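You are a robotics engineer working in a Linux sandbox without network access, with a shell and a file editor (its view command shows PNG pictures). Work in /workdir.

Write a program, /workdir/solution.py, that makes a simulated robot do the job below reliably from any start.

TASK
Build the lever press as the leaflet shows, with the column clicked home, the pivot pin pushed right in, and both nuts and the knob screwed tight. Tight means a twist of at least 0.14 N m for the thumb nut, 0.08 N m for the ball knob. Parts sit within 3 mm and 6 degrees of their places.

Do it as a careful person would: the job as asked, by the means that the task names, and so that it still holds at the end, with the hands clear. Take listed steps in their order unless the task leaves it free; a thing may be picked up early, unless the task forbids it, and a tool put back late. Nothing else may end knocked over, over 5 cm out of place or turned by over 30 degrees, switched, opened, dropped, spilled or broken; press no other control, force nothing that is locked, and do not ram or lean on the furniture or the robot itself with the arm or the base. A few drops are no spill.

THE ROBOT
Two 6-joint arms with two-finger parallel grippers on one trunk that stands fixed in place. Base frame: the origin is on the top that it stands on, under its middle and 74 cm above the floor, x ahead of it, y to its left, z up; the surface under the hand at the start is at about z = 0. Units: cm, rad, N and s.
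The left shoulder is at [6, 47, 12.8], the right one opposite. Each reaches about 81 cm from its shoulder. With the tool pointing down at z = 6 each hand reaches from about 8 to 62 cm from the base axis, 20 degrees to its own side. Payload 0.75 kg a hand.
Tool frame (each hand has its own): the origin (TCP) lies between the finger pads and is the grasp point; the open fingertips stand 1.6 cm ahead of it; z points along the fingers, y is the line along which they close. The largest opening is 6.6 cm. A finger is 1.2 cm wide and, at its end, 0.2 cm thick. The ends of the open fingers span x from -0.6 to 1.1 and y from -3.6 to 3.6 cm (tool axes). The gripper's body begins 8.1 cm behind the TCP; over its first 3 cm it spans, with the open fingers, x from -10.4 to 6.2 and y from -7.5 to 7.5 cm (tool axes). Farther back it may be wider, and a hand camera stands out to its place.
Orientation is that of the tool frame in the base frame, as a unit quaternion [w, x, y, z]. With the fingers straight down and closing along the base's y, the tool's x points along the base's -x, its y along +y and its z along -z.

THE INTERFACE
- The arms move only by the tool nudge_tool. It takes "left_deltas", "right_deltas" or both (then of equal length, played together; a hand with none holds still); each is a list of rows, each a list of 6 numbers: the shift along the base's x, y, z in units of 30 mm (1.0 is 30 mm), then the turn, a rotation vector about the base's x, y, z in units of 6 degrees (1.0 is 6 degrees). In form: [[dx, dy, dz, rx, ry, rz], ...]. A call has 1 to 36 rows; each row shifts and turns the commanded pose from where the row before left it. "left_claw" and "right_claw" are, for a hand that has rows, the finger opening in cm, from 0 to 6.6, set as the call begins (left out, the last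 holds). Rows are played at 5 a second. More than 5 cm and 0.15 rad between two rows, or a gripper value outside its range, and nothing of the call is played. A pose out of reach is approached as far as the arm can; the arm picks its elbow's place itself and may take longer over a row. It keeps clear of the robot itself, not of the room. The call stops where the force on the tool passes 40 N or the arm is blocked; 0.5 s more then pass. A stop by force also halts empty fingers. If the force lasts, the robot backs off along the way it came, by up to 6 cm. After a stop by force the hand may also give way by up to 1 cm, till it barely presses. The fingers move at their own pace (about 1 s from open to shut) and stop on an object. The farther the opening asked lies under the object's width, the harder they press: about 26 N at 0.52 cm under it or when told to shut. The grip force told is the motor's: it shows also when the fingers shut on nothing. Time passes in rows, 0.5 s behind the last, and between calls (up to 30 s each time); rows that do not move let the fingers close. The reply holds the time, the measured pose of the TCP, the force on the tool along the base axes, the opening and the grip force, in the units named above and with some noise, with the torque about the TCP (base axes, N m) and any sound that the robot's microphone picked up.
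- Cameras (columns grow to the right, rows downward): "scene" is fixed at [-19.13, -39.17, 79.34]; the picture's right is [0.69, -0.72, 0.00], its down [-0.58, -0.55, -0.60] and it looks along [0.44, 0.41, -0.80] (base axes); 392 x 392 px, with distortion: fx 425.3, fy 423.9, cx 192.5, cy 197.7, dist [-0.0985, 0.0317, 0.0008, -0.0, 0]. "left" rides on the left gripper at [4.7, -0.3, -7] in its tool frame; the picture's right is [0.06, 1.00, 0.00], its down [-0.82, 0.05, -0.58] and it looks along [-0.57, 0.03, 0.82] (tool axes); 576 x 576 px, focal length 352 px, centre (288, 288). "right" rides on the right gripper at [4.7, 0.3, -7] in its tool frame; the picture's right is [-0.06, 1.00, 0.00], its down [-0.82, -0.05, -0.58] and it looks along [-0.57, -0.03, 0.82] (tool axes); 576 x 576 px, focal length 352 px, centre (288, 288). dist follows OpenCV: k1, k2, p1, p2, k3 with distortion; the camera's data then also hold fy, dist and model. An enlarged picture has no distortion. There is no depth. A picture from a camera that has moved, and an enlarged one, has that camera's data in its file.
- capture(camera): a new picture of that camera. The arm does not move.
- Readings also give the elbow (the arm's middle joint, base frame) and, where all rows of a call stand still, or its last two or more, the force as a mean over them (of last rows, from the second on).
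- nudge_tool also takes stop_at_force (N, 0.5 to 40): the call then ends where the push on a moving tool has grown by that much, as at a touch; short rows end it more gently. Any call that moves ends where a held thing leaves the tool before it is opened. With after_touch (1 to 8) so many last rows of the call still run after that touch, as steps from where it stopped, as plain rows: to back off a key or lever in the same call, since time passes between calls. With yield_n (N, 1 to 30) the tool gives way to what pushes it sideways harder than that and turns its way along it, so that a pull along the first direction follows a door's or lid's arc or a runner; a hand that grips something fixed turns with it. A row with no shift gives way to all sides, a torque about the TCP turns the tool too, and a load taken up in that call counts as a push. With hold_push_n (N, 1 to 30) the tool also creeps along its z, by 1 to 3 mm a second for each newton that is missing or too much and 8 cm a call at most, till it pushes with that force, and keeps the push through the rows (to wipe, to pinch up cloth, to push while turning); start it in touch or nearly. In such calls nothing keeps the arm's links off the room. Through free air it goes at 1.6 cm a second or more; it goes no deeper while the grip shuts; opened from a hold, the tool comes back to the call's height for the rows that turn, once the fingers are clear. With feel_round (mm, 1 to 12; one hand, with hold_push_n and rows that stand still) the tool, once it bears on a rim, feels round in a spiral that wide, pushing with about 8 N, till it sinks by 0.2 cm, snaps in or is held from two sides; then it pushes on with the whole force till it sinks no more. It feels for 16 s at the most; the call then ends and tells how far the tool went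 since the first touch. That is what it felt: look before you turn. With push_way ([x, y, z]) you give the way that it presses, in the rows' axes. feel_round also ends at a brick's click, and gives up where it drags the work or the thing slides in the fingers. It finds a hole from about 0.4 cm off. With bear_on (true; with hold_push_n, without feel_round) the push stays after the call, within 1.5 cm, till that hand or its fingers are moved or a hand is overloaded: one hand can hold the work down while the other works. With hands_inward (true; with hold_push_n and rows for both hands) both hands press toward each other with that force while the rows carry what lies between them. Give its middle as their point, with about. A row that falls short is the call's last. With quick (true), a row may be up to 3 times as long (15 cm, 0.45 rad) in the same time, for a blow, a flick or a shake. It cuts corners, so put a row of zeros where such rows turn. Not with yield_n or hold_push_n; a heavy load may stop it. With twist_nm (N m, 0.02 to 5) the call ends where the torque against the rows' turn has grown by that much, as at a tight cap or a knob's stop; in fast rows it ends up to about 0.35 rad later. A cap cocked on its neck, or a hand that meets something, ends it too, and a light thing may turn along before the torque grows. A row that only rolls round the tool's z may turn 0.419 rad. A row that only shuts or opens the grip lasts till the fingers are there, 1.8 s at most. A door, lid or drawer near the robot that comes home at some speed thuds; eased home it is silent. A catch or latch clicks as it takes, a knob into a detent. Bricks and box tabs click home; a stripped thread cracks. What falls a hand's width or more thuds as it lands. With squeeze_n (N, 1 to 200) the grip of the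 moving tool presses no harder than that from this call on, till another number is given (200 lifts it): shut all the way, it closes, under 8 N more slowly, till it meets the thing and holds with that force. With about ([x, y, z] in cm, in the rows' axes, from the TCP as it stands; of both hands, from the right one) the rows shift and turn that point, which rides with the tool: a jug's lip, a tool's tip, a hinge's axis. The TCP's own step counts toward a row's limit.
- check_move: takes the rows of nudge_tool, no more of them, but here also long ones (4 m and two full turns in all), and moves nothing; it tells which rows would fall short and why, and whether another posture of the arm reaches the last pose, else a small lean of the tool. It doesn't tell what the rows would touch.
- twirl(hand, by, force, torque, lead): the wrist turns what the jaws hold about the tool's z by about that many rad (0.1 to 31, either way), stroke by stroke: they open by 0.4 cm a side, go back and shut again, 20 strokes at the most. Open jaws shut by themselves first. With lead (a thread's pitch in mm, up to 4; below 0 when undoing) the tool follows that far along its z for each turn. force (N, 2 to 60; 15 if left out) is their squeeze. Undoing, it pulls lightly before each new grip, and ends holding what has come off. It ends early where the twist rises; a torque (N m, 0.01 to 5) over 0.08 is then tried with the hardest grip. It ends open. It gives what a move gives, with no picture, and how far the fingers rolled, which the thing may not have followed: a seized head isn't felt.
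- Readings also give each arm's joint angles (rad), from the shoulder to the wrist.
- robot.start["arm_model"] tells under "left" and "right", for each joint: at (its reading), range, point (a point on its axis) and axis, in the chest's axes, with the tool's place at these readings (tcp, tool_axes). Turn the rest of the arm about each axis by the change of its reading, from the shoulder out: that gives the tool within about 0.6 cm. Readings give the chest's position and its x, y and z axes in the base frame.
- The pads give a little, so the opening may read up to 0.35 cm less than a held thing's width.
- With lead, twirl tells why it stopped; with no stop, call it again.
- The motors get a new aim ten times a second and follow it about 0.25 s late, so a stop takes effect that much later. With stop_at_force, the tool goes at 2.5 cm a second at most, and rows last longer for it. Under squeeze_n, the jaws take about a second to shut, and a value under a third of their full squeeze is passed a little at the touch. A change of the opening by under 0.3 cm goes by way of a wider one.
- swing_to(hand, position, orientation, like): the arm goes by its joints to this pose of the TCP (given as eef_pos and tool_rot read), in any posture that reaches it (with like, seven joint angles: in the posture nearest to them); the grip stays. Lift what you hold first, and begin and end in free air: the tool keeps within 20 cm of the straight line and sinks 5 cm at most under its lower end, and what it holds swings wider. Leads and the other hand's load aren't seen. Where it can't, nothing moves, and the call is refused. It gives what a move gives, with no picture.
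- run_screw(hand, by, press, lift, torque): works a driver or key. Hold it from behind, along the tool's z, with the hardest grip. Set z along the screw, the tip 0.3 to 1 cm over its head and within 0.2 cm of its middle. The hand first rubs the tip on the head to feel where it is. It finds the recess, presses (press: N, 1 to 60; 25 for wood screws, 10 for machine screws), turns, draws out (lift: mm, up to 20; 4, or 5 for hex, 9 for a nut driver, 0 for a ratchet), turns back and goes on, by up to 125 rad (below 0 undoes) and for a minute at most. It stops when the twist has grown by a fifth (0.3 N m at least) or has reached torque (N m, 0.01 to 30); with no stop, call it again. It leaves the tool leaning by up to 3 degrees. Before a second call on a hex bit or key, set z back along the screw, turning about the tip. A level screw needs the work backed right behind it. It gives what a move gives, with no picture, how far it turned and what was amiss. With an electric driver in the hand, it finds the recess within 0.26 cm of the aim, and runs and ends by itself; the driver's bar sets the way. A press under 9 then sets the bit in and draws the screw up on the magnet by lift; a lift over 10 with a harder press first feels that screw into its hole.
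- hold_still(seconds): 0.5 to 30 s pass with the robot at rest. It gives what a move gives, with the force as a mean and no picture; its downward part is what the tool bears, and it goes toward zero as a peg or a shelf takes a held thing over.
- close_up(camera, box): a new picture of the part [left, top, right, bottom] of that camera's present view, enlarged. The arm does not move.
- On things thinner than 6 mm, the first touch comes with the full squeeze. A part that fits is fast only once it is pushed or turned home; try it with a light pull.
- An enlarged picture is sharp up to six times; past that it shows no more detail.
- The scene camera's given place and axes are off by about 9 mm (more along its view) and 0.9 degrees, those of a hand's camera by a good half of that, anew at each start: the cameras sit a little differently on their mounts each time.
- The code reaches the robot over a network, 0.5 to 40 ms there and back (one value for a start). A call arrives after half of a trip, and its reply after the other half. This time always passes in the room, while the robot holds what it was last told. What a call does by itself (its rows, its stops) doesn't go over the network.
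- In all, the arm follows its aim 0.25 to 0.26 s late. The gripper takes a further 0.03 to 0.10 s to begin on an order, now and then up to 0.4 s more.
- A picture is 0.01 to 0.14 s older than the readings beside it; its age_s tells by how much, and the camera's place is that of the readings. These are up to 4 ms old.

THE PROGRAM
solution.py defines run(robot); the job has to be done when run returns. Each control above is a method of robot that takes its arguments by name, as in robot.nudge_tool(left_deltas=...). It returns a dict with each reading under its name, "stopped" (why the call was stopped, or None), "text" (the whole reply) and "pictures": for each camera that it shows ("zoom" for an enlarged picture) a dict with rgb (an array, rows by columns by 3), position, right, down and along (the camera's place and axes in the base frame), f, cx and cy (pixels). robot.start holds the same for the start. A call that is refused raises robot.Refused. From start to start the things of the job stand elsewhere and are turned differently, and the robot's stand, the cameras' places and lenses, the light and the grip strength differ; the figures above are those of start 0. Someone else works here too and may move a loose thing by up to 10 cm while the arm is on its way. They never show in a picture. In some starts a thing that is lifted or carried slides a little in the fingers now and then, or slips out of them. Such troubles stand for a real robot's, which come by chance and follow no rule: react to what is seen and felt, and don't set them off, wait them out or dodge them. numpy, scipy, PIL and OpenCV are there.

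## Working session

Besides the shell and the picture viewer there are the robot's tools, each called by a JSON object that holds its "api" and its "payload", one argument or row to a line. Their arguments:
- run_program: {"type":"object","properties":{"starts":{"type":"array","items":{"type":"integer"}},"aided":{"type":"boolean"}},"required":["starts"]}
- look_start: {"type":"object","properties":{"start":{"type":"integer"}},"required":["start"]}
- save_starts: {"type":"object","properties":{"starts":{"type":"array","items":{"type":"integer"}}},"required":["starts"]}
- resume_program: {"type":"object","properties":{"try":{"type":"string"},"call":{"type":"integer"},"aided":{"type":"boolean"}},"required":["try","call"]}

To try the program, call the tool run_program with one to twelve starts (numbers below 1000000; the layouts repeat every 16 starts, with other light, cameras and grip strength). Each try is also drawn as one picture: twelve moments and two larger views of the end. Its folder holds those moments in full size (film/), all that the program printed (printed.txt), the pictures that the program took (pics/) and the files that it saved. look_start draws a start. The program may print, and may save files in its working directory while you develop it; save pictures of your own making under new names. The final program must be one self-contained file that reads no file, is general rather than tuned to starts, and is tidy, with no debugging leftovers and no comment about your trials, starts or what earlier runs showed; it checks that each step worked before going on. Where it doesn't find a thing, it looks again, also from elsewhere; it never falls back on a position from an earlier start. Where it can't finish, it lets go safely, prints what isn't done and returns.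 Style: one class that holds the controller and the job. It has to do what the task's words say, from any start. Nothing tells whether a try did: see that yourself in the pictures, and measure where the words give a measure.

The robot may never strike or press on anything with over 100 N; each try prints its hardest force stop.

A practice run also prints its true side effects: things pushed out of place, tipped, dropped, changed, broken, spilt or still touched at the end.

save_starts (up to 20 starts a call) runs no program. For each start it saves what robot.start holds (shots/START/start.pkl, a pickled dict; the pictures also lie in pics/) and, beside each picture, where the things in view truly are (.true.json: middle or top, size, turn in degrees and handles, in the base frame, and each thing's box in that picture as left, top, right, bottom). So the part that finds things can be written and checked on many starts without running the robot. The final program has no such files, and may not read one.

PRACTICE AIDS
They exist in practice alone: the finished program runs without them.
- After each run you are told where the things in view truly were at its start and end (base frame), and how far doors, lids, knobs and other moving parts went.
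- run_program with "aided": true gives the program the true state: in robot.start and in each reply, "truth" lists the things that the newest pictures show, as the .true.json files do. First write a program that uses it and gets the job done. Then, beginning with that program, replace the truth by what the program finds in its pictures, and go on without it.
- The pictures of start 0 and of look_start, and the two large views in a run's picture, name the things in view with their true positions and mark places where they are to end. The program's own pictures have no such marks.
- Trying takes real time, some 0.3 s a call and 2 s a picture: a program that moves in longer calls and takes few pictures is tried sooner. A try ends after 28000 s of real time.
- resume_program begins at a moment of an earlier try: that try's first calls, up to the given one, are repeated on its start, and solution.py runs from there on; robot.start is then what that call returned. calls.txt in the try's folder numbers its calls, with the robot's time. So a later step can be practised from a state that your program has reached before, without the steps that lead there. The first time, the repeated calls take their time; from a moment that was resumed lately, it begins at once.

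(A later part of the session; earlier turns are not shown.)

```bash
cd /workdir && cat src/f_sight.py src/g_plan.py
```

```text
    # ------------------------------------------------------------ seeing

    def look(self, arm):
        picture = self.ask("capture", camera=arm.name)["pictures"][arm.name]
        return Bag(**vars(lens_of(picture)), rgb=np.array(picture["rgb"], np.uint8)[..., :3].copy(), arm=arm, joints=arm.joints,
                   opening=arm.opening, eye=arm.tool @ arm.mount, doubt=np.diag((2.5 * SLACK) ** 2), slack=np.zeros(6), fits=[])

    def feet(self):
        return [(FOOT, frame((arm.shoulder + arm.errors[12:15]) * [1, 1, 0])) for arm in self.arms]

    def scenery(self, *without):
        """Shapes and poses of all that stands on the table."""
        things = [(t.shape, t.pose) for t in self.things if t.pose is not None and t not in without]
        return [*things, (POST, frame()), *self.feet()]

    def obstacles(self):
        """What a moving arm keeps clear of. A thing that is being sought may yet be where it was."""
        return [*self.scenery(), *self.vacated, (TABLE, frame())]

    def screens(self, view, *without):
        """What may hide a thing, in the camera's frame."""
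        back, arm = inv(view.eye), view.arm
        standing = self.scenery(*without, *(thing for thing in self.things if self.root(thing).lost))
        bodies = finger_bodies(inv(arm.mount), view.opening - 0.15) + [(shape, back @ pose) for shape, pose in standing]
        if arm.load and arm.load not in without:
            bodies.append((arm.load.shape, inv(arm.mount) @ arm.hold))
        return bodies

    def find_mount(self, arm, views):
        """Places the camera on the hand by the outline of the open fingers, and takes the table's colour."""
        pair = make_shape([carry(pose, finger.solids[0]) for finger, pose in finger_bodies(frame(), 6.6)])
        pair.edges = pair.edges[pair.edges[:, 2] > -3.5] * (np.arange(18) != 15)
        given, lever = inv(arm.mount), adjoint(arm.mount)
        spread = lever * MOUNT_SPREAD ** 2 @ lever.T
        blend = Bag(**vars(arm.lens), rgb=np.sort([view.rgb for view in views], axis=0)[2 * len(views) // 3])
        fit = max((snap(blend, pair, start, spread, reach=0.4, anchor=given) for depth in np.arange(-2.5, 2.6, 0.5)
                   for start in slide(blend, pair, [frame(depth * Z) @ given], 1.2, count=2)), key=lambda f: f.score)
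        arm.mount = arm.seen_mount = inv(fit.pose)
        arm.mount_weight = 0.3 * lever.T @ fit.information @ lever + np.diag(MOUNT_SPREAD ** -2)
        arm.table = np.median(np.vstack([blurred(view, 0.8)[self.bare(view)][::50].copy() for view in views]), 0)

    def bare(self, view, *without):
        """The pixels that look at the table and at nothing known on it."""
        back = inv(view.eye)
        known = cv2.dilate(silhouettes(view, self.screens(view, *without)), np.ones((11, 11)))
        return (silhouettes(view, [(WORKTOP, back)]) > 0) & (known == 0)

    def calibrate(self, views):
        """Adjusts the arms' errors, the camera mounts and the places of the things to all that the views show."""
        marks = [thing for thing in self.things if not self.root(thing).lost]
        first = 46 + 3 * len(marks)
        size = first + 6 * len(views)
        for last in (False, False, False, True):
            weight = np.diag(np.concatenate([*[ARM_SPREAD ** -2, np.zeros(6)] * 2, np.full(first - 46, 0.01),
                                             *[SLACK ** -2] * len(views)]))
            for k, arm in enumerate(self.arms):
                weight[23 * k + 17:23 * k + 23, 23 * k + 17:23 * k + 23] = arm.mount_weight
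            pull = -weight @ np.concatenate([*(np.append(a.errors, twist_of(inv(a.seen_mount) @ a.mount)) for a in self.arms),
                                             np.zeros(first - 46), *(view.slack for view in views)])
            levers = np.zeros((len(views), 6, size))
            for k, view in enumerate(views):
                own = 23 * self.arms.index(view.arm)
                view.eye = tool_at(view.arm, view.joints) @ view.arm.mount @ step(view.slack)
                levers[k, :, own:own + 23] = eye_jacobian(view.arm, view.joints)
                levers[k, :, first + 6 * k:first + 6 * k + 6] = np.eye(6)
                for thing, fit in view.fits:
                    expected, column = inv(view.eye) @ thing.pose, 46 + 3 * marks.index(thing)
                    miss = twist_of(inv(expected) @ fit.pose)
                    lever = -adjoint(inv(expected)) @ levers[k]
                    lever[:, column:column + 3] = np.eye(6)[:, [0, 1, 5]]
                    trust = tempered(fit)
                    trust = trust / (1 + (miss @ trust @ miss / 16) * fit.checked)
                    fit.checked = True
                    weight += lever.T @ trust @ lever
                    pull += lever.T @ trust @ miss
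            if last:
                break
            change = np.linalg.solve(weight, pull)
            for arm, part in zip(self.arms, change[:46].reshape(2, 23)):
                arm.errors, arm.mount = arm.errors + part[:17], arm.mount @ step(part[17:])
                arm.tool = tool_at(arm, arm.joints)
            for thing, (x, y, yaw) in zip(marks, change[46:first].reshape(-1, 3)):
                thing.pose = thing.pose @ frame((x, y, 0), rot(Z * yaw))
            for view, part in zip(views, change[first:].reshape(-1, 6)):
                view.slack = view.slack + part
        covariance = np.linalg.inv(weight)
        for view, lever in zip(views, levers):
            view.doubt = lever @ covariance @ lever.T

    def rate(self, view, thing, fit, screens):
        """Weighs a fit's score by how much of the thing shows and has the right colour."""
        fit.score *= min(1.0, fit.length / 7)
        points = carry(fit.pose, thing.shape.core)
        pixels = project(view, points)
        shown = ((pixels > 0) & (pixels < view.size - 1)).all(1) & ~screened(points, screens)
        if shown.any():
            share = coloured(sample(blurred(view, 0.8), pixels[None, shown]) - view.arm.table, thing.kind.colour).mean()
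            fit.score *= min(1.0, 0.3 + 0.3 * thing.worked + share)
        return fit

    def match(self, view, thing, pose, wander=0.1):
        """Fits a thing where it is expected to stand, give or take `wander` cm."""
        shape, seen, screens = thing.shape, inv(view.eye) @ pose, self.screens(view, thing)
        if thing.lost and not thing.host:
            screens += [(rider.shape, seen @ inv(thing.pose) @ rider.pose) for rider in self.family(thing) if rider is not thing]
        lever = adjoint(inv(seen))
        spread = lever @ view.doubt @ lever.T + level_spread(pose, wander, wander / shape.radius + 0.02, 0.02 * (thing.name in IN_HOLDER))
        sigma = np.sqrt(np.linalg.eigvalsh(spread[:3, :3])[-1])
        starts = [seen] * int(sigma < 0.3) + slide(view, shape, [seen], 0.2 + 2.2 * sigma, screens, 1 + (sigma > 0.8))
        fits = [self.rate(view, thing, snap(view, shape, start, spread, screens, anchor=seen), screens) for start in starts or [seen]]
        return max(fits, key=lambda fit: fit.score - 0.01 * (norm((fit.pose - seen)[:3, 3]) / sigma) ** 2)

    def showing(self, view, thing, pose):
        """How well a view shows a thing at that pose: the share of it that is seen, and more when it is near."""
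        points = carry(inv(view.eye) @ pose, thing.shape.core)
        pixels = project(view, points)
        shown = (points[:, 2] > 5) & ((pixels > 5) & (pixels < view.size - 6)).all(1)
        if shown.any():
            shown &= ~screened(points, self.screens(view, thing))
        least = 0.55 if thing.shape.radius < 4 else 0.35 if thing.shape.radius < 10 else 0.2
        return (shown.mean() > least) * shown.mean() * view.f / max(points[:, 2].mean(), 5)

    def seeds(self, thing, views, *floors):
        """Places on the table or the floors where a patch of the thing's colour and size shows, with their views."""
        found, sides = [], thing.shape.high - thing.shape.low
        for view in views:
            for pixel, area in zip(*blobs(view, view.arm.table, thing.kind.colour, self.bare(view, thing, *floors))):
                way = view.eye[:3, :3] @ rays(view, pixel)
                distance = (sides[2] / 2 - view.eye[2, 3]) / min(way[2], -0.01)
                size = np.log(area * (distance / view.f) ** 2 / (0.4 * sides @ np.roll(sides, 1)))
                if -1.8 < size < 1.4 and distance < 60:
                    found.append((abs(size) + distance / 30, view, view.eye[:3, 3] + way * distance))
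        return [entry[1:] for entry in sorted(found, key=lambda entry: entry[0])]

    def guesses(self, view, thing, place, downs, lean):
        """Likely poses of a thing near that place with one of those sides down, give or take `lean`; the best first."""
        shape, back, screens, eye = thing.shape, inv(view.eye), self.screens(view, thing), view.eye[:3, 3]
        found = []
        for down in downs:
            turns = thing.kind.turns if abs(down[2]) > 0.99 else 1
            yaws = np.arange(0, 2 * PI / turns, min(0.3, 0.9 / shape.radius)) if turns else [0]
            poses = [back @ resting(shape, down, yaw, place) for yaw in yaws]
            height, best = carry(view.eye @ poses[0], shape.middle)[2], Bag(score=0)
            for start in slide(view, shape, poses, 0.6 + 0.4 * shape.radius, screens):
                start = along_ray(view.eye @ start, shape.middle, eye, height)
                lever = adjoint(inv(back @ start))
                spread = lever @ view.doubt @ lever.T + level_spread(start, 1.0, 0.15, lean)
                fit = self.rate(view, thing, snap(view, shape, back @ start, spread, screens, 0.4), screens)
                best = fit if fit.score > best.score else best
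            if best.score:
                pose = view.eye @ best.pose
                pose = grounded(shape, pose, -pose[2, :3] if lean else down, eye)
                found += [(best.score, pose), (best.score, half_turned(shape, pose))][:1 + (turns == 1)]
        return sorted(found, key=lambda entry: -entry[0])[:8]

    def lodged(self, thing, pose, eye, floors):
        """Draws a pose toward the eye until it no longer cuts into one of the floors."""
        for _ in range(30):
            if not floors or gaps([(thing.shape, pose)], [(floor.shape, floor.pose) for floor in floors]).min() > -0.2:
                break
            pose = frame(0.25 * unit(eye - carry(pose, thing.shape.middle))) @ pose
        return pose

    def support(self, thing, pose, views, wander):
        """How well the views that should show a thing at that pose bear it out. A pose that explains more edges is worth more."""
        shares = [(self.showing(view, thing, pose), view) for view in views]
        fits = [(share, view, self.match(view, thing, pose, wander)) for share, view in shares if share > 0]
        total = sum(share for share, _, _ in fits) + 2
        score = (sum(share * fit.score for share, _, fit in fits) + 0.6) / total
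        length = sum(share * fit.length for share, _, fit in fits) / total
        return Bag(pose=pose, fits=fits, score=score, worth=(score - 0.25) * length ** 0.5)

    def discover(self, thing, views, seeds, downs=(-Z,), floors=(), lean=0.0):
        """The pose that the views bear out best: near one of the seeds, where the thing last was, or in its holder."""
        holder, tried = self.named["holder"], []
        haunts = [thing.pose, holder.pose @ IN_HOLDER[thing.name]] if thing.name in IN_HOLDER else [thing.pose]
        best = max((self.support(thing, pose, views, 0.3) for pose in haunts), key=lambda find: find.score)
        others = self.scenery(*floors, *(other for other in self.things if self.root(other).lost))
        for view, place in seeds:
            if best.score > 0.62 and (len(downs) == 1 or len(tried) > 2):
                break
            if sum(norm(place - other) < 1.5 for other in tried) < 2 + (len(downs) > 1):
                tried.append(place)
                wander = 0.15 + 40 * np.sqrt(view.doubt[3, 3] + view.doubt[4, 4])
                for score, pose in self.guesses(view, thing, place, downs, lean):
                    pose = self.lodged(thing, pose, view.eye[:3, 3], floors)
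                    if score > max(best.score - 0.1, 0.33) and (not floors or gaps([(thing.shape, pose)], others).min() > -0.6):
                        find = self.support(thing, pose, views, wander)
                        same = norm(carry(pose, thing.shape.middle) - carry(best.pose, thing.shape.middle)) < 2
                        best = max(best, find, key=lambda f: f.worth if same and len(downs) > 1 else f.score)
        return best

    def find_leaflet(self, views):
        """The leaflet faces the robot; it stands where its rim lies on edges and its print inside the rim."""
        leaflet = self.named["leaflet"]
        places = np.stack(np.meshgrid(np.arange(36, 72, 0.8), np.arange(-26, 26, 0.8), 0), -1).reshape(-1, 1, 3)
        edges = leaflet.shape.edges[::9]
        outward = unit(np.cross(edges[:, 3:6], [-0.88, 0, 0.47]))
        outward *= np.sign(((edges[:, :3] - leaflet.shape.middle) * outward).sum(1))[:, None]
        yaws = np.arange(-6, 7, 3) * DEG
        scores = np.zeros((len(yaws), len(places)))
        for view in views:
            hidden = cv2.dilate(silhouettes(view, self.screens(view, leaflet)), np.ones((15, 15)))[::4, ::4]
            strength = np.pad((edge_maps(view, (0, 0), view.size // 4, 4).max(0) * (hidden == 0))[1:-1, 1:-1], 1)
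            for score, yaw in zip(scores, yaws):
                for offset, weight in ((0, 1), (-2, 0.3), (1.6, -0.7), (3, -0.6)):
                    points = carry(inv(view.eye), places + (edges[:, :3] + offset * outward) @ rot(Z * yaw).T)
                    score += weight * sample(strength, project(view, points) / 4).sum(1)
        yaw, place = np.unravel_index(scores.argmax(), scores.shape)
        leaflet.pose, leaflet.lost = frame(places[place, 0], rot(Z * yaws[yaw])), False

    def survey(self):
        """Looks over the whole table with both hands, finds the kit and learns the arms' errors from it."""
        views = []
        for arm in self.arms:
            self.drive(arm, joint_line(arm.goal, backward(arm, polar_pose(arm, *PARK))), free=False)
            self.aim_at(arm, arm.goal)
        for arm in self.arms:
            for entry in SURVEY:
                with suppress(Setback):
                    self.drive(arm, joint_line(arm.goal, backward(arm, polar_pose(arm, *entry))))
                views.append(self.look(arm))
            self.find_mount(arm, views[-len(SURVEY):])
        self.calibrate(views)
        for thing in sorted(self.things, key=lambda t: PLAINEST_FIRST.index(t.name)):
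            if thing.name == "leaflet":
                self.find_leaflet(views)
            elif thing.name in IN_HOLDER:
                self.attach(thing, thing.host, IN_HOLDER[thing.name])
            elif (find := self.discover(thing, views, self.seeds(thing, views)[:40])).score > 0.42:
< truncated lines 232-488 >
...elf.squeeze(arm, option.tools, hold.opening)
                best = option if option.cost < best.cost else best
        return best

    def squeeze(self, arm, tools, opening):
        """The cost of tool poses so near the arm's foot that the robot barely allows them, or not at all."""
        if not arm.load and abs(arm.claw - opening) > 0.3:
            self.set_claw(arm, opening)
        inward = unit((arm.shoulder - tools[0][:3, 3]) * [1, 1, 0])
        over = joint_line(arm.goal, drawn_in(arm, tools[-1], 24, 70), 5)
        for cost, margin in ((np.inf, -0.3 * Z), (3, 0.6 * (inward - Z))):
            if not self.allowed(arm, over + [joints_for(arm, frame(margin) @ tool) for tool in tools[::-1]], alone=True):
                return cost
        return 0

    def grips_at(self, thing, pose, among, bound=np.inf, count=12, **demands):
        """The best of the grips that also serve at this pose, each with the turn that it needs there."""
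        found = []
        for grip in among:
            if grip.cost < bound:
                stance = self.stance(grip.arm, thing, grip.hold, pose, **demands)
                if grip.cost + stance.cost < bound:
                    found.append(Bag(arm=grip.arm, hold=grip.hold, cost=grip.cost + stance.cost,
                                     turns=[*grip.turns, inv(pose) @ stance.pose]))
                    found = sorted(found, key=lambda each: each.cost)[:count]
                    bound = found[-1].cost if len(found) == count else bound
        return found

    def fitting(self, thing, among, bound=np.inf, count=6):
        """The best of the grips with which a part can be put in its place, with that place in the hand's view."""
        host, entry, fit = self.named[thing.kind.host], thing.kind, []
        axes, mouth = host.pose[:3, :3], np.maximum(entry.way, 0) * entry.depth + 2 * entry.way
        for grip in among:
            arm, hold = grip.arm, grip.hold
            pixel = project(arm.lens, carry(inv(arm.mount) @ hold.pose, mouth))
            if (abs(pixel / arm.lens.size - 0.5) < 0.42).all() and (thing.name not in TWISTS or hold.tilt == hold.rank == 0):
                fit.append(Bag(arm=arm, hold=hold, turns=grip.turns,
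                               cost=grip.cost + 2 * hold.rank + 0.04 * hold.askew + (hold.askew / 25) ** 2))
        return self.grips_at(thing, host.pose @ thing.seat @ entry.lead, sorted(fit, key=lambda grip: grip.cost), bound, count,
                             retreat=-axes @ entry.way * (entry.depth + entry.hover),
                             camera=None if entry.camera is None else axes @ entry.camera)

    def awkwardness(self, pose):
        """How hard the press would be to build with its base at that pose."""
        base, before, total = self.named["base"], [thing.pose for thing in self.things], 0.0
        base.pose = pose
        for thing in self.parts:
            own = min(self.arms, key=lambda arm: norm(thing.pose[:3, 3] - arm.shoulder))
            thing.pose = self.named[thing.kind.host].pose @ thing.seat
            grips = [grip for grip in self.grips(thing) if grip.hold.askew < 50]
            for grip in grips:
                grip.cost += (grip.arm is not own) * (9 if thing.name in IN_HOLDER else 2)
            cost = 0.3 * norm(thing.pose[:3, 3] - own.shoulder)
            total += min([cost] + [found.cost for found in self.fitting(thing, grips, cost, 1)]) ** 2 / 8
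        for thing, old in zip(self.things, before):
            thing.pose = old
        return total

    def base_route(self):
        """Free steps that slide the base to where the press is easier to build; none if it stands well enough."""
        base = self.named["base"]
        obstacles = self.scenery(base)
        need = np.minimum(gaps([(base.shape, base.pose)], obstacles), 1.8) - 0.1
        best = Bag(cost=self.awkwardness(base.pose) - 3, cell=(0, 0, 0), route=[])
        border, met = [best], {best.cell}
        for _ in range(6):
            here = min(border, key=lambda node: node.cost, default=best)
            border = [node for node in border if node is not here]
            for move in np.vstack([np.eye(3), -np.eye(3)]):
                x, y, yaw = cell = tuple(here.cell + move)
                pose = frame((3 * x, 3 * y, 0)) @ base.pose @ turn(Z * 0.3 * yaw)
                if cell not in met and (gaps([(base.shape, pose)], obstacles) > need).all():
                    border.append(Bag(cost=self.awkwardness(pose) + 0.7 * len(here.route), cell=cell, route=[*here.route, pose]))
                met.add(cell)
            best = min([best, *border], key=lambda node: node.cost)
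            if all(node.cost > best.cost + 2 for node in border):
                break
        return best.route

    def clearings(self, thing, down):
        """Poses in which a thing can lie on a free spot with that side down, each with a cost.
        Spots with room round them and between the arms come first."""
        shape, obstacles, spots = thing.shape, self.scenery(thing), []
        radius = norm(carry(resting(shape, down, 0, 0 * Z), shape.corners)[:, :2], axis=1).max()
        disc = make_shape([lathe(0, 0, (0.5, radius), (8, radius), sides=12)], spacing=0.6)
        places = [np.array([x, y, 0.0]) for x in range(8, 42, 3) for y in range(-33, 34, 3)]
        rooms = [gaps([(disc, frame(place))], obstacles).min() for place in places]
        costs = [max(norm(place - arm.shoulder) for arm in self.arms) - 3 * room for place, room in zip(places, rooms)]
        for k in np.argsort(costs):
            if rooms[k] > 0.8 and all(norm(places[k] - other) > 5 + 0.2 * len(spots) for other in spots):
                spots.append(places[k])
        turns = thing.kind.turns if abs(down[2]) > 0.99 else 1
        return [(0.4 * rank, resting(shape, down, yaw, spot)) for rank, spot in enumerate(spots)
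                for yaw in (np.arange(0, 2 * PI / turns, PI / 6) if turns else [0])]

    def relay(self, thing, rest, takes, onward, best):
        """Improves on a plan, if it can, by laying the thing down where one of the onward grips can take it up."""
        detour = (8 if thing.name in IN_HOLDER else 2) + 8 * thing.stops.count(rest)
        if rest > 0:
            detour += 12 if any(0 in grip.hold.lies for grip in onward) else 30
        for extra, stop in self.clearings(thing, thing.kind.rests[rest]) if takes and onward and detour < best.cost else []:
            for second in self.grips_at(thing, stop, onward, best.cost - detour - extra - takes[0].cost, 1):
                for best in self.grips_at(thing, stop, takes, best.cost - detour - extra - second.cost, 1):
                    best.cost, best.stop, best.rest = best.cost + second.cost + detour + extra, stop, rest
        return best

    def plan(self, thing):
        """The best grip for taking a part to its place or, where that serves better, first to a free spot,
        on which it is stood up or at least laid more handily."""
        grips = self.grips(thing)
        for banks in ((0,), (-0.2, 0.2)):
            direct = self.grips_at(thing, thing.pose, self.fitting(thing, grips), count=1, banks=banks)
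            for grip in direct:
                grip.turns.reverse()
            direct += self.fitting(thing, self.grips_at(thing, thing.pose, grips, count=16, banks=banks), count=1)
            best = min(direct, key=lambda grip: grip.cost, default=Bag(cost=np.inf))
            best.stop = None
            for rest in range(len(thing.kind.rests)):
                if rest == 0 or best.cost > 16 and thing.pose[2, 2] < 0.9:
                    there = [grip for grip in grips if rest in grip.hold.lies]
                    righting = [grip for grip in there if min(grip.hold.lies) < rest]
                    takes = self.grips_at(thing, thing.pose, there, best.cost, 5, banks=banks)
                    best = self.relay(thing, rest, takes, righting or self.fitting(thing, there), best)
            if best.cost < np.inf:
                best.take, best.give = best.turns
                return best
        thing.lost = not thing.host
        raise Impasse(f"there is no grip that takes the {thing.name} to its place")

    # ------------------------------------------------------------ taking and giving

    def grasp(self, thing, plan):
        arm, hold = plan.arm, plan.hold
        reach = plan.take @ inv(hold.pose)
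        self.make_way(arm)
        self.set_claw(arm, hold.opening, 2)
        seen = self.spot(view := self.approach(arm, thing, thing.pose @ reach @ frame(-5 * Z)), thing)
        if seen is not None:
            self.glide(arm, seen @ reach @ frame(-4 * Z))
            self.glide(arm, seen @ reach @ frame(-2 * Z), 0.5)
            seen = self.follow(view := self.look(arm), thing, seen)
        if seen is not None:
            self.settle(arm, seen @ reach @ frame(-2 * Z), within=(0.1, 0.15))
            self.glide(arm, seen @ reach, 0.4, free=False)
            seen = self.follow(view := self.look(arm), thing, seen)
        if seen is None:
            raise self.lose(view, thing)
        self.note("took", (arm.tool - seen @ reach)[:3, 3], arm.opening)
        if norm((arm.tool - seen @ reach)[:3, 3]) > 0.7 or not self.pinch(arm, hold.width - 0.1):
            thing.lost = not thing.host
            raise Setback(f"the fingers missed the {thing.name}")
        miss = twist_of(frame(-PAD) @ inv(arm.tool) @ seen @ reach @ frame(PAD))
        arm.hold = arm.grasp = frame(PAD) @ step(miss * [1, 0, 1, 0, 1, 0]) @ frame(-PAD) @ hold.pose
        arm.load, thing.pose, thing.host, thing.worked = thing, None, None, False

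    def lift(self, arm, toppled):
        """Raises the load until it hangs free, even if it swings down, and looks how it lies in the fingers."""
        longest = norm(carry(arm.hold, arm.load.shape.corners) - PAD, axis=1).max()
        aside = self.sidestep(arm.load, arm.tool @ arm.hold)
        if norm(aside) > 0.3:
            self.glide(arm, frame(aside + 0.6 * Z) @ arm.tool, 0.5, free=False)
        self.glide(arm, frame(max(4.5, toppled * (longest + 1 - arm.tool[2, 3])) * Z) @ arm.tool)
        self.check_hold(self.look(arm))

    def enter(self, thing, plan):
        """Lines the load up with its place and starts it in. Gives the load's pose once it is home."""
        arm, host, depth = plan.arm, self.named[thing.kind.host], thing.kind.depth
        out, tip, hover = -host.pose[:3, :3] @ thing.kind.way, np.maximum(thing.kind.way, 0) * depth, thing.kind.hover
        seat, thing.gap, thing.turned = thing.seat @ thing.kind.lead @ plan.give, np.inf, 0.0

        def over(seen, gap):
            return frame(out * (depth + gap)) @ seen @ seat @ inv(arm.hold)

        for _ in range(5):
            view = self.approach(arm, host, over(host.pose, hover + 1.65))
            self.check_hold(view)
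            slid = twist_of(frame(-PAD) @ arm.hold @ inv(plan.hold.pose) @ frame(PAD))
            limits = (0.3, 0.5, 0.08) if thing.name in TWISTS else (1.5, 1.5, 0.5) if thing.name in IN_HOLDER else (0.6, 0.55, 0.25)
            if (abs(slid[::2]) > limits).any() and len(thing.tried) < 5:
                raise Setback(f"the {thing.name} has slid in the fingers")
            seen = self.spot(view, host)
            if seen is None:
                raise self.lose(view, host)
            thing.near = True
            self.glide(arm, over(seen, hover + 1.45))
            self.glide(arm, over(seen, hover + 0.15), 0.4)
            view = self.look(arm)
            self.check_hold(view)
            seen = self.follow(view, host, seen)
            if seen is None:
                continue
            home = seen @ seat
            self.settle(arm, over(seen, hover), carry(arm.hold, tip), (0.045, 0.15), out)
            self.note("settled", carry(arm.tool @ arm.hold, tip) - carry(home, tip), self.true(thing))
            started, hold, arm.exit = over(seen, -0.7), arm.hold, out * (depth + hover + 0.15)
            self.glide(arm, started, 0.25, free=False)
            for sway in (2.5, 4):
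                self.note("entered", carry(arm.tool @ arm.hold, tip) - carry(home, tip), self.true(thing))
                if (arm.tool - started)[:3, 3] @ out > 0.4:
                    self.wiggle(arm, started, -out, 4, sway)
            self.check_hold(self.look(arm))
            self.note("entered", carry(arm.tool @ arm.hold, tip) - carry(home, tip), self.true(thing))
            pose = arm.tool @ arm.hold
            if (carry(pose, tip) - carry(home, tip)) @ out < depth - 0.27 and norm(rotvec(inv(home) @ pose)) < 0.1:
                # Half hidden, the load shows how far it has slid back better than how it leans.
                arm.hold = frame((arm.hold - hold)[:3, 3] @ (way := out @ arm.tool[:3, :3]) * way) @ hold
                return home
            arm.goal, arm.exit = arm.joints, 0 * Z
            self.glide(arm, frame((hover + 1.15) * out) @ arm.tool, 0.4, free=False)
        raise Setback(f"the {thing.name} would not go in")

    def let_go(self, arm):
        """Opens the fingers and draws back. The load counts as missing until it has been seen again."""
        thing, arm.load, arm.exit = arm.load, None, 0 * Z
        thing.pose, thing.lost, arm.goal, arm.sense = arm.tool @ arm.hold, True, arm.joints, np.zeros(6)
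        self.drive(arm, [arm.joints], free=False)
        self.set_claw(arm, arm.opening + 1.4)
        self.glide(arm, arm.tool @ frame(-4.5 * Z), 0.6)

    def refuge(self, arm, *stops):
        """A pose in which the load can be put down as it is held: one of the stops, or on a free spot, upright if possible."""
        thing, hold = arm.load, Bag(pose=arm.hold, opening=min(arm.opening + 1.5, 6.6))
        for down in (None, *thing.kind.rests, arm.hold[2, :3]):
            best = Bag(cost=12, pose=None)
            for extra, stop in [(0, stop) for stop in stops] if down is None else self.clearings(thing, down):
                if extra < best.cost:
                    stance = self.stance(arm, thing, hold, frame(0.3 * Z) @ stop)
                    stance.cost += extra
                    best = stance if stance.cost < best.cost else best
            if best.pose is not None:
                return frame(-0.3 * Z) @ best.pose
        raise Setback(f"there is nowhere to put the {thing.name} down")

    def put_down(self, arm, *stops):
        thing = arm.load
        for _ in range(3):
            pose, hold = self.refuge(arm, *stops), arm.hold
            self.travel(arm, frame(3 * Z) @ pose @ inv(hold))
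            self.check_hold(self.look(arm))
            if norm(rotvec(inv(hold) @ arm.hold)) < 0.1:
                hold = arm.hold
                break
        thing.near = False
        self.glide(arm, frame(1.2 * Z) @ pose @ inv(hold), 0.5)
        self.glide(arm, frame(-0.3 * Z) @ pose @ inv(hold), 0.3, free=False)
        self.let_go(arm)
        thing.pose = pose
        if self.spot(view := self.look(arm), thing) is None:
            raise self.lose(view, thing)
```

```bash
cd /workdir && cat src/h_steps.py
```

```text
    # ------------------------------------------------------------ the steps of the job

    def screw(self, arm, thing, home):
        """Runs the load down its thread in long strokes, then feels its way on until it is well tight,
        or tight and the pads begin to slip round it."""
        width, tight, tool = arm.opening, TWISTS[thing.name] + 0.105, frame(0.3 * Z * (thing.turned == 0)) @ home
        limit, firm, peak = thing.turned + 60, 0, Bag(twist=0.0)
        while firm < 2:
            if thing.turned > limit:
                raise Setback(f"the {thing.name} does not take on its thread")
            if arm.side * arm.goal[5] > 2.79:
                tool, peak = home, Bag(twist=0.0)
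                self.set_claw(arm, width + 1.0, 2)
                self.spin(arm, tool, -2.8)
                arm.bias[:5] += 0.4 * np.clip(arm.goal - arm.joints, -0.01, 0.01)[:5]
                if not self.pinch(arm, width, 2):
                    raise Setback(f"the fingers did not close on the {thing.name} again")
            roll = arm.side * arm.goal[5]
            stride = min(max(THREAD - 2 - thing.turned, 0.06 if peak.twist > 0.6 * tight else 0.2), 2.8 - roll)
            twist, thing.turned = self.spin(arm, tool, roll + stride), thing.turned + stride
            if twist > 0.1:
                self.note("@", round(thing.turned, 2), round(twist, 2), (arm.tool - home)[:3, 3], arm.opening, self.true(thing))
            if thing.turned > THREAD - 0.6:
                firm, peak = (firm + 1) * (twist > tight), max(peak, Bag(twist=twist, tool=arm.tool), key=lambda p: p.twist)
                if peak.twist > tight - 0.06 and norm((arm.tool - peak.tool)[:2, 3]) > 0.2:
                    break

    def seat(self, arm, thing, home):
        """Lets the load go home a stretch at a time, wiggling it on where it sticks. Gives how far it stays out."""
        way, pushes = self.named[thing.kind.host].pose[:3, :3] @ thing.kind.way, [5, 8, 11]
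        left = (home - arm.tool)[:3, 3] @ way
        while left > 0.12 and pushes:
            aim = left - 1.7 if left > 1.8 else -0.3
            self.glide(arm, frame(-aim * way) @ home, 0.4, free=False)
            left = (home - arm.tool)[:3, 3] @ way
            self.note("left", (arm.tool - home)[:3, 3], self.true(thing))
            if left > max(aim + 0.45, 0.12):
                self.wiggle(arm, frame(-max(left - 0.4, 0) * way) @ home, way, pushes.pop(0))
                hold, left = arm.hold, (home - arm.tool)[:3, 3] @ way
                self.check_hold(self.look(arm))
                if norm(rotvec(inv(hold) @ arm.hold)) > 0.1:
                    raise Setback(f"the {thing.name} has turned in the fingers")
                self.note("wiggled", (arm.tool - home)[:3, 3], self.true(thing))
            elif aim < 0:
                break
        return left

    def click(self, arm, home):
        """Presses the column down, harder each time, until its catch is heard."""
        for push in (6, 10, 15, 20):
            if not self.clicked:
                self.wiggle(arm, frame(-0.2 * Z) @ home, -Z, push)

    def hook(self, arm, thing, home):
        """Lowers the lever tail first behind its place, draws it on until its notch catches on the fork,
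        and lays it flat while bearing down on it."""
        tool = home @ cocked(18, -0.45) @ inv(arm.hold)
        self.glide(arm, frame(0.5 * Z) @ tool, 0.3, free=False)
        self.note("cocked", self.true(thing))
        if self.seat(arm, thing, tool) > 0.4:
            raise Setback("the lever sticks in the fork")
        for angle, shift, press in ((16, 0.3, 0.4), (8, 0.3, 0.35), (3, 0.25, 0.3), (0, 0.15, 0.25)):
            self.glide(arm, frame(-press * Z) @ home @ cocked(angle, shift) @ inv(arm.hold), 0.15, free=False)
            self.check_hold(self.look(arm))
            self.note("hook", twist_of(inv(home) @ arm.tool @ arm.hold)[::2] * [1, 1, -1 / DEG], self.true(thing))

    def push(self, arm, thing, home):
        """Pushes the pin through the lever by stages. It watches the head meanwhile, which leans when the pin sticks."""
        head, snags = self.named["head"], 0
        way = head.pose[:3, 1]
        aim = thing.gap = (home - arm.tool)[:3, 3] @ way
        while thing.gap > 0.65 and snags < 5:
            if thing.gap - aim > 0.9:
                snags, aim = snags + 1, thing.gap - 0.4
                self.wiggle(arm, frame(-aim * way) @ home, way, min(2 + snags, 6), 2 + 0.4 * snags)
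            else:
                aim = max(aim - 1.0, -0.3)
                self.glide(arm, frame(-aim * way) @ home, 0.25, free=False)
            seen = self.spot(self.look(arm), head)
            thing.gap = (home - arm.tool if seen is None else seen @ thing.seat - arm.tool @ arm.hold)[:3, 3] @ way
            self.note("push", np.array([aim, (home - arm.tool)[:3, 3] @ way, thing.gap]), self.true(thing))
        if not self.fast(thing):
            self.named["lever"].done = False
            raise Setback("the pin sticks")

    def tamp(self, pin):
        """Pushes the pin right home with the closed fingertips. Held between them it would bind."""
        head, plans = self.named["head"], self.fitting(pin, [grip for grip in self.grips(pin) if grip.hold.rank == 0], count=1)
        if not plans:
            raise Impasse("the pin is out of reach")
        arm, hold = plans[0].arm, plans[0].hold
        touch = inv(hold.pose)
        while gaps(finger_bodies(touch, 0.3), [(pin.shape, frame())]) < 0:
            touch = frame(-0.05 * Y) @ touch
        self.note("===== tamp", arm.name, hold.tilt, touch[:3, 3])
        self.make_way(arm)
        self.set_claw(arm, 4.5, 2)
        self.travel(arm, head.pose @ pin.seat @ frame((0, -1.5, 4)) @ touch)
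        seen = self.spot(view := self.look(arm), head)
        if seen is None:
            raise self.lose(view, head)
        self.set_claw(arm, 0.3)
        for shift in ((0, -pin.gap - 1.0, 2.5), (0, -pin.gap - 1.0, 0), 0.8 * Y, -0.8 * Y, (0, -1.5, 4)):
            self.glide(arm, seen @ pin.seat @ frame(shift) @ touch, 0.3, free=False)
            self.note("tamp", shift, twist_of(inv(seen @ pin.seat) @ arm.tool @ inv(touch))[:3], self.look(arm) and self.true(pin))
        pin.worked = True

    def slide_base(self):
        """Slides the base, which is too heavy to lift, to where the arms can best work on it."""
        base, route = self.named["base"], self.base_route()
        grips = self.grips_at(base, base.pose, self.grips(base)) if route else []
        for plan in grips:
            tools = [pose @ plan.turns[0] @ inv(plan.hold.pose) for pose in route]
            if all(in_range(joints_for(plan.arm, tool)) and gaps(hand_bodies(tool, 6), self.scenery(base)).min() > 0.5 for tool in tools):
                arm, plan.take = plan.arm, plan.turns[0]
                self.grasp(base, plan)
                level = frame(0.2 * Z)
                for tool in tools:
                    self.glide(arm, level @ tool, 0.4, free=False)
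                lag = np.clip(twist_of(inv(arm.tool) @ tools[-1]), -2, 2) * [1, 1, 0, 0, 0, 1]
                self.glide(arm, level @ tools[-1] @ step(0.8 * lag), 0.4, free=False)
                self.let_go(arm)
                self.note("slid", len(route), (base.pose - route[-1])[:3, 3], heading(base.pose @ inv(route[-1])) / DEG)
                base.pose = resting(base.shape, -Z, heading(base.pose), carry(base.pose, base.shape.middle))
                if self.spot(view := self.look(arm), base) is None:
                    raise self.lose(view, base)
                return

    def fit(self, thing):
        """Takes a part to its place and works it home. Tells if it got there, and not just to a handier spot."""
        host, depth = self.named[thing.kind.host], thing.kind.depth
        started = thing.host is host and (self.fast(thing) or thing.gap < depth - 0.3 and thing.name != "lever")
        plan, toppled = self.plan(thing), thing.pose[2, 2] < 0.9
        arm, way = plan.arm, host.pose[:3, :3] @ thing.kind.way
        self.note("=====", thing.name, arm.name, round(plan.cost, 1), (plan.hold.rank, plan.hold.tilt), plan.stop is not None and plan.stop[:3, 2:].T.ravel(), started)
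        thing.tried.append((plan.hold.rank, plan.hold.tilt))
        self.grasp(thing, plan)
        if started:
            home, arm.exit = frame(thing.gap * way) @ arm.tool @ arm.hold, -way * (depth + thing.kind.hover + 0.15)
        else:
            self.lift(arm, toppled)
            if plan.stop is not None:
                self.put_down(arm, plan.stop)
                thing.tried, thing.stops, thing.lost = thing.tried[:-1], [*thing.stops, plan.rest], toppled
                return False
            thing.stops = []
            home = self.enter(thing, plan)
        tool = home @ inv(arm.hold)
        if thing.name in TWISTS:
            self.screw(arm, thing, tool)
        elif thing.name == "lever":
            self.hook(arm, thing, home @ inv(thing.kind.lead))
        elif thing.name == "pin":
            self.push(arm, thing, tool)
        elif self.seat(arm, thing, tool) > max(depth - 1.0, 0.35):
            raise Setback(f"the {thing.name} sticks on its way in")
        elif thing.name == "column":
            self.click(arm, tool)
        thing.worked = self.clicked or thing.name != "column"
        self.let_go(arm)
        return True

    def advance(self, thing):
        """Takes a part one move nearer to being fitted, and checks it once it is."""
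        pin = self.named["pin"]
        if thing is pin and self.fast(pin) or self.fit(thing):
            if thing is pin:
                self.tamp(pin)
            self.inspect(thing)
            if not thing.done:
                thing.tried += [None] * (thing is pin)
                raise Setback(f"the {thing.name} is not home")
            pin.done &= thing.name != "knob"  # Screwing the knob on may shake the pin back.
            self.save(thing.name)

    def fast(self, thing):
        """Whether a part may be held by its thread or its catch, so that it must not be pulled."""
        return thing.turned > 3 or thing.name == "column" and self.clicked or thing.name == "pin" and thing.gap < 1.6

    def free_hand(self, arm):
        """After a setback: leaves a part that is fast where it is, puts any other load down, and rises clear."""
        thing, arm.goal, arm.bias = arm.load, arm.joints, np.clip(arm.bias, -0.008, 0.008)
        self.aim_at(arm, arm.joints)
        if thing:
            self.set_claw(arm, 0)
            if arm.opening < 0.15 or arm.exit.any() and self.fast(thing) or thing.name == "base":
                thing.lost = True
                self.let_go(arm)
                thing.pose = resting(thing.shape, -Z, heading(thing.pose), carry(thing.pose, thing.shape.middle))
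            else:
                self.glide(arm, frame(arm.exit) @ arm.tool, 0.4, free=False)
                arm.exit = 0 * Z
                self.put_down(arm)
        else:
            self.set_claw(arm, arm.opening + 1.0 * (arm.claw == 0), 2)
            self.glide(arm, arm.tool @ frame(-3 * Z * (arm.tool[2, 3] < 24)), 0.6, free=False)
            self.rise(arm, 6)

    def recover(self, thing):
        """Frees the hands. After trouble at the press it finds the base afresh and checks the last part that was fitted."""
        base, before, was_near = self.named["base"], self.parts[self.parts.index(thing) - 1], thing.near
        for arm in self.arms:
            self.free_hand(arm)
        base.lost |= any(part.lost and part.near for part in self.parts)
        for missing in (base, self.root(thing), thing):
            self.locate(missing)
        if was_near and before.done and not thing.near:
            self.inspect(before)

    def locate(self, thing):
        """Finds a missing thing: at its place on the press if it had come near that, or else wherever it lies."""
        if thing.lost and thing.near and (thing.gap == np.inf or self.fast(thing)):
            self.inspect(thing)
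        if thing.lost:
            thing.host, home = None, thing.pose
            self.seek(thing)
            miss = (inv(home) @ thing.pose)[:3, 3]
            thing.near = thing.near and norm(miss) < 0.6 and thing.pose[2, 2] > 0.99
            if thing.near:
                thing.host, thing.gap = self.named[thing.kind.host], abs(miss @ thing.kind.way)
            else:
                thing.turned = 0.0

    def build(self):
        base, attempts, troubled = self.named["base"], [], False
        while (thing := next((part for part in self.parts if not part.done), None)) and attempts.count(thing) < 20:
            attempts.append(thing)
            try:
                if troubled or base.lost or self.root(thing).lost or thing.lost:
                    self.recover(thing)
                    troubled = False
                elif not base.done:
                    base.done = True
                    self.slide_base()
                else:
                    self.advance(thing)
            except (Setback, self.robot.Refused) as why:
                print(f"Setback: {why}.")
                self.note("SETBACK", why)
                attempts, troubled = attempts + [thing] * 4 * isinstance(why, Impasse), True
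        self.finish([part.name for part in self.parts if not part.done])

    def finish(self, missing):
        """Lets go, takes both hands clear and says what is left to do."""
        for action in (self.free_hand, self.park):
            for arm in self.arms:
                try:
                    action(arm)
                except (Setback, self.robot.Refused) as why:
                    print(f"While clearing away, {why}.")
        print(f"Not fitted: {', '.join(missing)}." if missing else "The press is built.")


def run(robot):
    builder = PressBuilder(robot)
    builder.survey()
    builder.build()
```

```bash
cd /workdir && sed -n 225,446p src/f_sight.py
```

```text
        self.calibrate(views)
        for thing in sorted(self.things, key=lambda t: PLAINEST_FIRST.index(t.name)):
            if thing.name == "leaflet":
                self.find_leaflet(views)
            elif thing.name in IN_HOLDER:
                self.attach(thing, thing.host, IN_HOLDER[thing.name])
            elif (find := self.discover(thing, views, self.seeds(thing, views)[:40])).score > 0.42:
                self.adopt(thing, find)
                for _, view, fit in find.fits:
                    view.fits += [(thing, fit)] * int(fit.score > 0.45)
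                self.calibrate(views)

    def adopt(self, thing, find):
        self.note("found", thing.name, round(find.score, 2), carry(find.pose, thing.shape.middle), find.pose[2, :3])
        self.move_to(thing, find.pose)
        thing.lost = False

    def look_from(self, arm, tool):
        """A view from that tool pose, between the open fingers; None if there is no way there."""
        self.make_way(arm)
        path = self.route(arm, tool)
        if path:
            self.drive(arm, path)
            if arm.claw < 6.6:
                self.set_claw(arm, 6.6, 2)
            return self.look(arm)

    def views_of(self, thing, way, count=3):
        """Takes views of a thing from several sides, first from where a shift along that way shows best."""
        middle, eyes = carry(thing.pose, thing.shape.middle), []
        for arm in sorted(self.arms, key=lambda a: norm(a.tool[:3, 3] - middle)):
            for tool in self.viewpoints(arm, thing, way):
                eye = unit((tool @ arm.mount)[:3, 3] - middle)
                if all(norm(eye - other) > 0.6 for other in eyes) and (view := self.look_from(arm, tool)):
                    eyes.append(eye)
                    yield view
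                if len(eyes) == count:
                    return

    def examine(self, thing, floors):
        """Looks closely at where a thing seems to be, and finds whether and how it lies there."""
        middle = carry(thing.pose, thing.shape.middle)
        views = list(self.views_of(thing, thing.pose[2, :3], 5 if thing.shape.ball else 3))
        seeds = [seed for seed in self.seeds(thing, views, *floors) if norm((seed[1] - middle)[:2]) < 3 + thing.shape.radius]
        find = self.discover(thing, views, seeds[:6], thing.kind.rests, floors)
        self.note("examined", thing.name, round(find.score, 2), carry(find.pose, thing.shape.middle), find.pose[2, :3])
        if find.score < 0.62 and thing.kind.host:
            leaning = self.discover(thing, views, seeds[:2], leanings(thing.kind.turns), floors, 0.12)
            self.note("leaning", thing.name, round(leaning.score, 2), carry(leaning.pose, thing.shape.middle), leaning.pose[2, :3])
            find = leaning if leaning.score > find.score + 0.07 else find
        if thing.shape.ball:
            centre = thing.shape.ball[0]
            flat = flat_side([(view, carry(fit.pose, centre)) for _, view, fit in find.fits])
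            find.pose = frame(carry(find.pose, centre), rot(swing(-Z, flat))) @ frame(-centre)
        for _, view, fit in find.fits:
            self.note(view, thing, fit, find.pose)
        return find

    def sightings(self, thing):
        """Goes over the table, first near where a thing last was, and examines whatever looks like it."""
        floors = [t for t in self.things if t.name in ("base", "holder") and thing.kind.host and not t.lost]
        outlooks = [(arm, frame(3 * Z) @ polar_pose(arm, *entry)) for arm in self.arms for entry in SURVEY]
        views, examined = [], []
        for arm, tool in sorted(outlooks, key=lambda outlook: norm((carry(outlook[1], (-10, 0, 27)) - thing.pose[:3, 3])[:2])):
            if view := self.look_from(arm, tool):
                views.append(view)
                seeds = [seed for seed in self.seeds(thing, [view], *floors) if all(norm(seed[1] - old) > 2.5 for old in examined)]
                hint = self.discover(thing, views[-2:], seeds[:6], thing.kind.rests, floors)
                place = carry(hint.pose, thing.shape.middle)
                if hint.score > 0.36 and all(norm(place - old) > 2.5 for old in examined):
                    examined.append(place)
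                    self.move_to(thing, hint.pose)
                    yield self.examine(thing, floors)

    def seek(self, thing):
        """Looks for a thing until it is plainly seen, or else takes the likeliest sighting."""
        best, self.vacated = Bag(score=0.45, pose=thing.pose), [(member.shape, member.pose) for member in self.family(thing)]
        try:
            for find in self.sightings(thing):
                best = max(best, find, key=lambda each: each.score)
                if best.score > 0.58:
                    break
        finally:
            self.vacated = []
            self.move_to(thing, best.pose)
        if best.score == 0.45:
            raise Impasse(f"the {thing.name} is nowhere to be seen")
        self.adopt(thing, best)

    def lose(self, view, thing):
        """Notes that a thing is missing from the view, alone or together with what it sat on."""
        while thing.host and self.spot(view, thing.host) is None:
            thing = thing.host
        thing.lost, thing.done = True, thing.done and not thing.host
        return Setback(f"the {thing.name} is not where it was")

    def move_to(self, thing, pose):
        """Notes a new pose for a thing and for all that is joined to it."""
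        for member in self.family(thing):
            if member is not thing and (thing.done or not thing.host):
                member.pose = rigid(pose @ inv(thing.pose) @ member.pose)
        thing.pose = rigid(pose)

    def attach(self, thing, host, seat):
        thing.host, thing.pose, thing.lost = host, host.pose @ seat, False

    def root(self, thing):
        return self.root(thing.host) if thing.host else thing

    def family(self, thing):
        return [t for t in self.things if t.pose is not None and self.root(t) is self.root(thing)]

    def approach(self, arm, thing, tool):
        """Goes to that tool pose, or to one a little aside from which more of the thing shows, and takes a view."""
        found, obstacles, across = [], self.scenery(), unit(tool[:3, 1] * [1, 1, 0])
        joints = joints_for(arm, tool)
        room, bend = gaps(arm_bodies(arm, joints), obstacles, 1.5).min(), min(joints[2], STRETCHED)
        for x, y in ((0, 0), (3, 0), (-3, 0), (0, 3), (0, -3), (2, 3), (2, -3), (-2, 3), (-2, -3)):
            moved = frame(x * np.cross(Z, across) + y * across) @ tool
            joints = joints_for(arm, moved)
            if in_range(joints) and joints[2] >= bend and gaps(arm_bodies(arm, joints), obstacles, 1.5).min() >= room:
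                view = Bag(**vars(arm.lens), arm=arm, eye=moved @ arm.mount, opening=arm.opening)
                length = outline(view, thing.shape, inv(view.eye) @ thing.pose, self.screens(view, thing)).weight.sum()
                found.append((length / (1 + 0.05 * np.hypot(x, y)), moved))
        self.travel(arm, *[moved for _, moved in sorted(found, key=lambda entry: -entry[0])[:2]], tool)
        return self.look(arm)

    def viewpoints(self, arm, thing, way):
        """Tool poses from which a shift of the thing along that way (in its own axes) shows, the best first."""
        found, obstacles = [], self.obstacles()
        middle, distance = carry(thing.pose, thing.shape.middle), 14 + 0.7 * thing.shape.radius
        for yaw, tilt, farther in [(y, t, f) for y in np.arange(12) * PI / 6 for t in (-0.3, 0, 0.3) for f in (0, 7)]:
            tool = frame(middle, rot(Z * yaw) @ rot(Y * (PI - tilt))) @ frame(-carry(arm.mount, Z * (distance + farther)))
            joints = joints_for(arm, tool)
            if in_range(joints) and joints[2] > STRETCHED and gaps(arm_bodies(arm, joints, 6.6), obstacles, 2.0).min() > 1.8:
                view = Bag(**vars(arm.lens), arm=arm, eye=tool @ arm.mount, opening=6.6)
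                seen = inv(view.eye) @ thing.pose
                line = outline(view, thing.shape, seen, self.screens(view, thing), 100)
                found.append((line.weight @ abs(trace(view, line, seen)[2][:, :3] @ way) / (1 + strain(joints)), tool))
        return [tool for _, tool in sorted(found, key=lambda entry: -entry[0])]

    def shortfall(self, view, thing):
        """How far a part stays short of its place on its host; endless if it doesn't show there."""
        seen, entry = self.spot(view, self.named[thing.kind.host]), thing.kind
        if seen is None:
            return np.inf
        home, screens = inv(view.eye) @ seen @ thing.seat, self.screens(view, thing)
        spread = np.append(0.05 + 0.3 * abs(entry.way), [0.02, 0.02, 0.02])
        starts = [home @ frame(-entry.way * gap) for gap in np.arange(0, entry.depth + 0.5, 0.4)]
        if thing.name == "lever":
            spread[:3], starts = (0.35, 0.05, 0.09), starts + [home @ step([x, 0, 0.3, 0, 0.08, 0]) for x in (-0.8, -0.4, 0.4, 0.8)]
        elif thing.name == "pin":
            spread[4], starts = 0.15, [start @ turn(Y * roll * DEG) for start in starts for roll in (0, -20, 20)]
        elif thing.name == "knob":
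            spread[:3], starts = 0.3, starts + slide(view, thing.shape, [home], 1.0, screens)
        fits = [self.rate(view, thing, snap(view, thing.shape, start, spread, screens, 0.25), screens) for start in starts]
        fit = max(fits, key=lambda f: f.score + 0.02 * (f is fits[0]))
        self.note(view, thing, fit, seen @ thing.seat)
        if fit.score < 0.4:
            return np.inf
        thing.offset = inv(home) @ fit.pose
        return np.hypot(min(thing.offset[:3, 3] @ entry.way, 0), thing.offset[0, 3] * (thing.name == "lever"))

    def inspect(self, thing):
        """Measures how far a part is from home, from further sides if the first view leaves doubt.
        A wide gap counts only if two views agree on it."""
        self.attach(thing, self.named[thing.kind.host], thing.seat)
        found, thing.gap, thing.lost = [], np.inf, True
        for view in self.views_of(thing, X if thing.name == "lever" else thing.kind.way):
            found.append(self.shortfall(view, thing))
            sure = [gap for gap in found if gap < 0.8 or gap < np.inf and np.isclose(found, gap, atol=0.5).sum() > 1]
            thing.gap = min(sure, default=np.inf)
            if thing.gap < SEATED[thing.name] or len(sure) > 1:
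                break
        if any(self.root(later) is self.root(thing) for later in self.parts[self.parts.index(thing) + 1:-1]):
            thing.gap = 0.0
        thing.lost = thing.gap == np.inf
        thing.done = thing.worked and thing.gap < SEATED[thing.name] + 0.04 * len(thing.tried[1:4])
        self.note("gap", np.array(found), self.true(thing))
        if not thing.lost and not thing.done:
            thing.pose = rigid(thing.pose @ thing.offset)

    def follow(self, view, thing, seen):
        """Refines where this arm saw a thing a moment ago; None if it is no longer there."""
        fit = snap(view, thing.shape, inv(view.eye) @ seen, FOLLOW_SPREAD, self.screens(view, thing), 0.2)
        self.note(view, thing, fit, seen)
        return view.eye @ fit.pose if fit.score > 0.4 or fit.length < 5 else None

    def spot(self, view, thing):
        """Where a standing thing shows, as this arm reckons, or None. All that is joined to it is moved along."""
        fit = self.match(view, thing, thing.pose, 0.15)
        if fit.score < 0.6:
            wide = self.match(view, thing, thing.pose, 0.8)
            fit = wide if wide.score > fit.score + 0.08 else fit
        self.note(view, thing, fit)
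        if fit.score < 0.38:
            return None
        seen, middle, thing.lost = view.eye @ fit.pose, thing.shape.middle, False
        axes = rot(Z * heading(seen @ inv(thing.pose)) * (thing.kind.turns > 0 or thing.host is None))
        self.move_to(thing, frame((carry(seen, middle) - axes @ carry(thing.pose, middle)) * [1, 1, 0], axes) @ thing.pose)
        return seen

    def check_hold(self, view):
        """Measures how the load lies between the fingers: as it was grasped, unless it has plainly slid."""
        arm, thing = view.arm, view.arm.load
        back, screens = inv(arm.mount), self.screens(view, thing)
        lever = adjoint(inv(arm.hold) @ frame(PAD))
        fit = snap(view, thing.shape, back @ arm.hold, lever * HOLD_SPREAD ** 2 @ lever.T, screens, 0.2, back @ arm.grasp)
        if fit.score < 0.68:
            loose, reach = lever * (HOLD_SPREAD * [5, 1, 5, 2, 3, 2]) ** 2 @ lever.T, 1.2 if fit.score > 0.4 else 2.2
            pivoted = [back @ pivot(Y * angle) @ arm.grasp for angle in np.arange(-15, 16) / 10]
            starts = slide(view, thing.shape, pivoted, reach, screens) + slide(view, thing.shape, [back @ arm.grasp], reach, screens, 2)
            other = max((snap(view, thing.shape, start, loose, screens, 0.3, min(pivoted, key=lambda p: norm((p - start)[:3, :3])))
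                         for start in starts), key=lambda f: f.score, default=fit)
            if other.score > fit.score + 0.05 + 1 / (other.length + 1):
                fit, arm.grasp = other, arm.mount @ other.pose
                self.note("SLID", self.true(thing))
        self.note(view, thing, fit)
        arm.hold = arm.mount @ fit.pose

    def note(self, *what):
        pass
```

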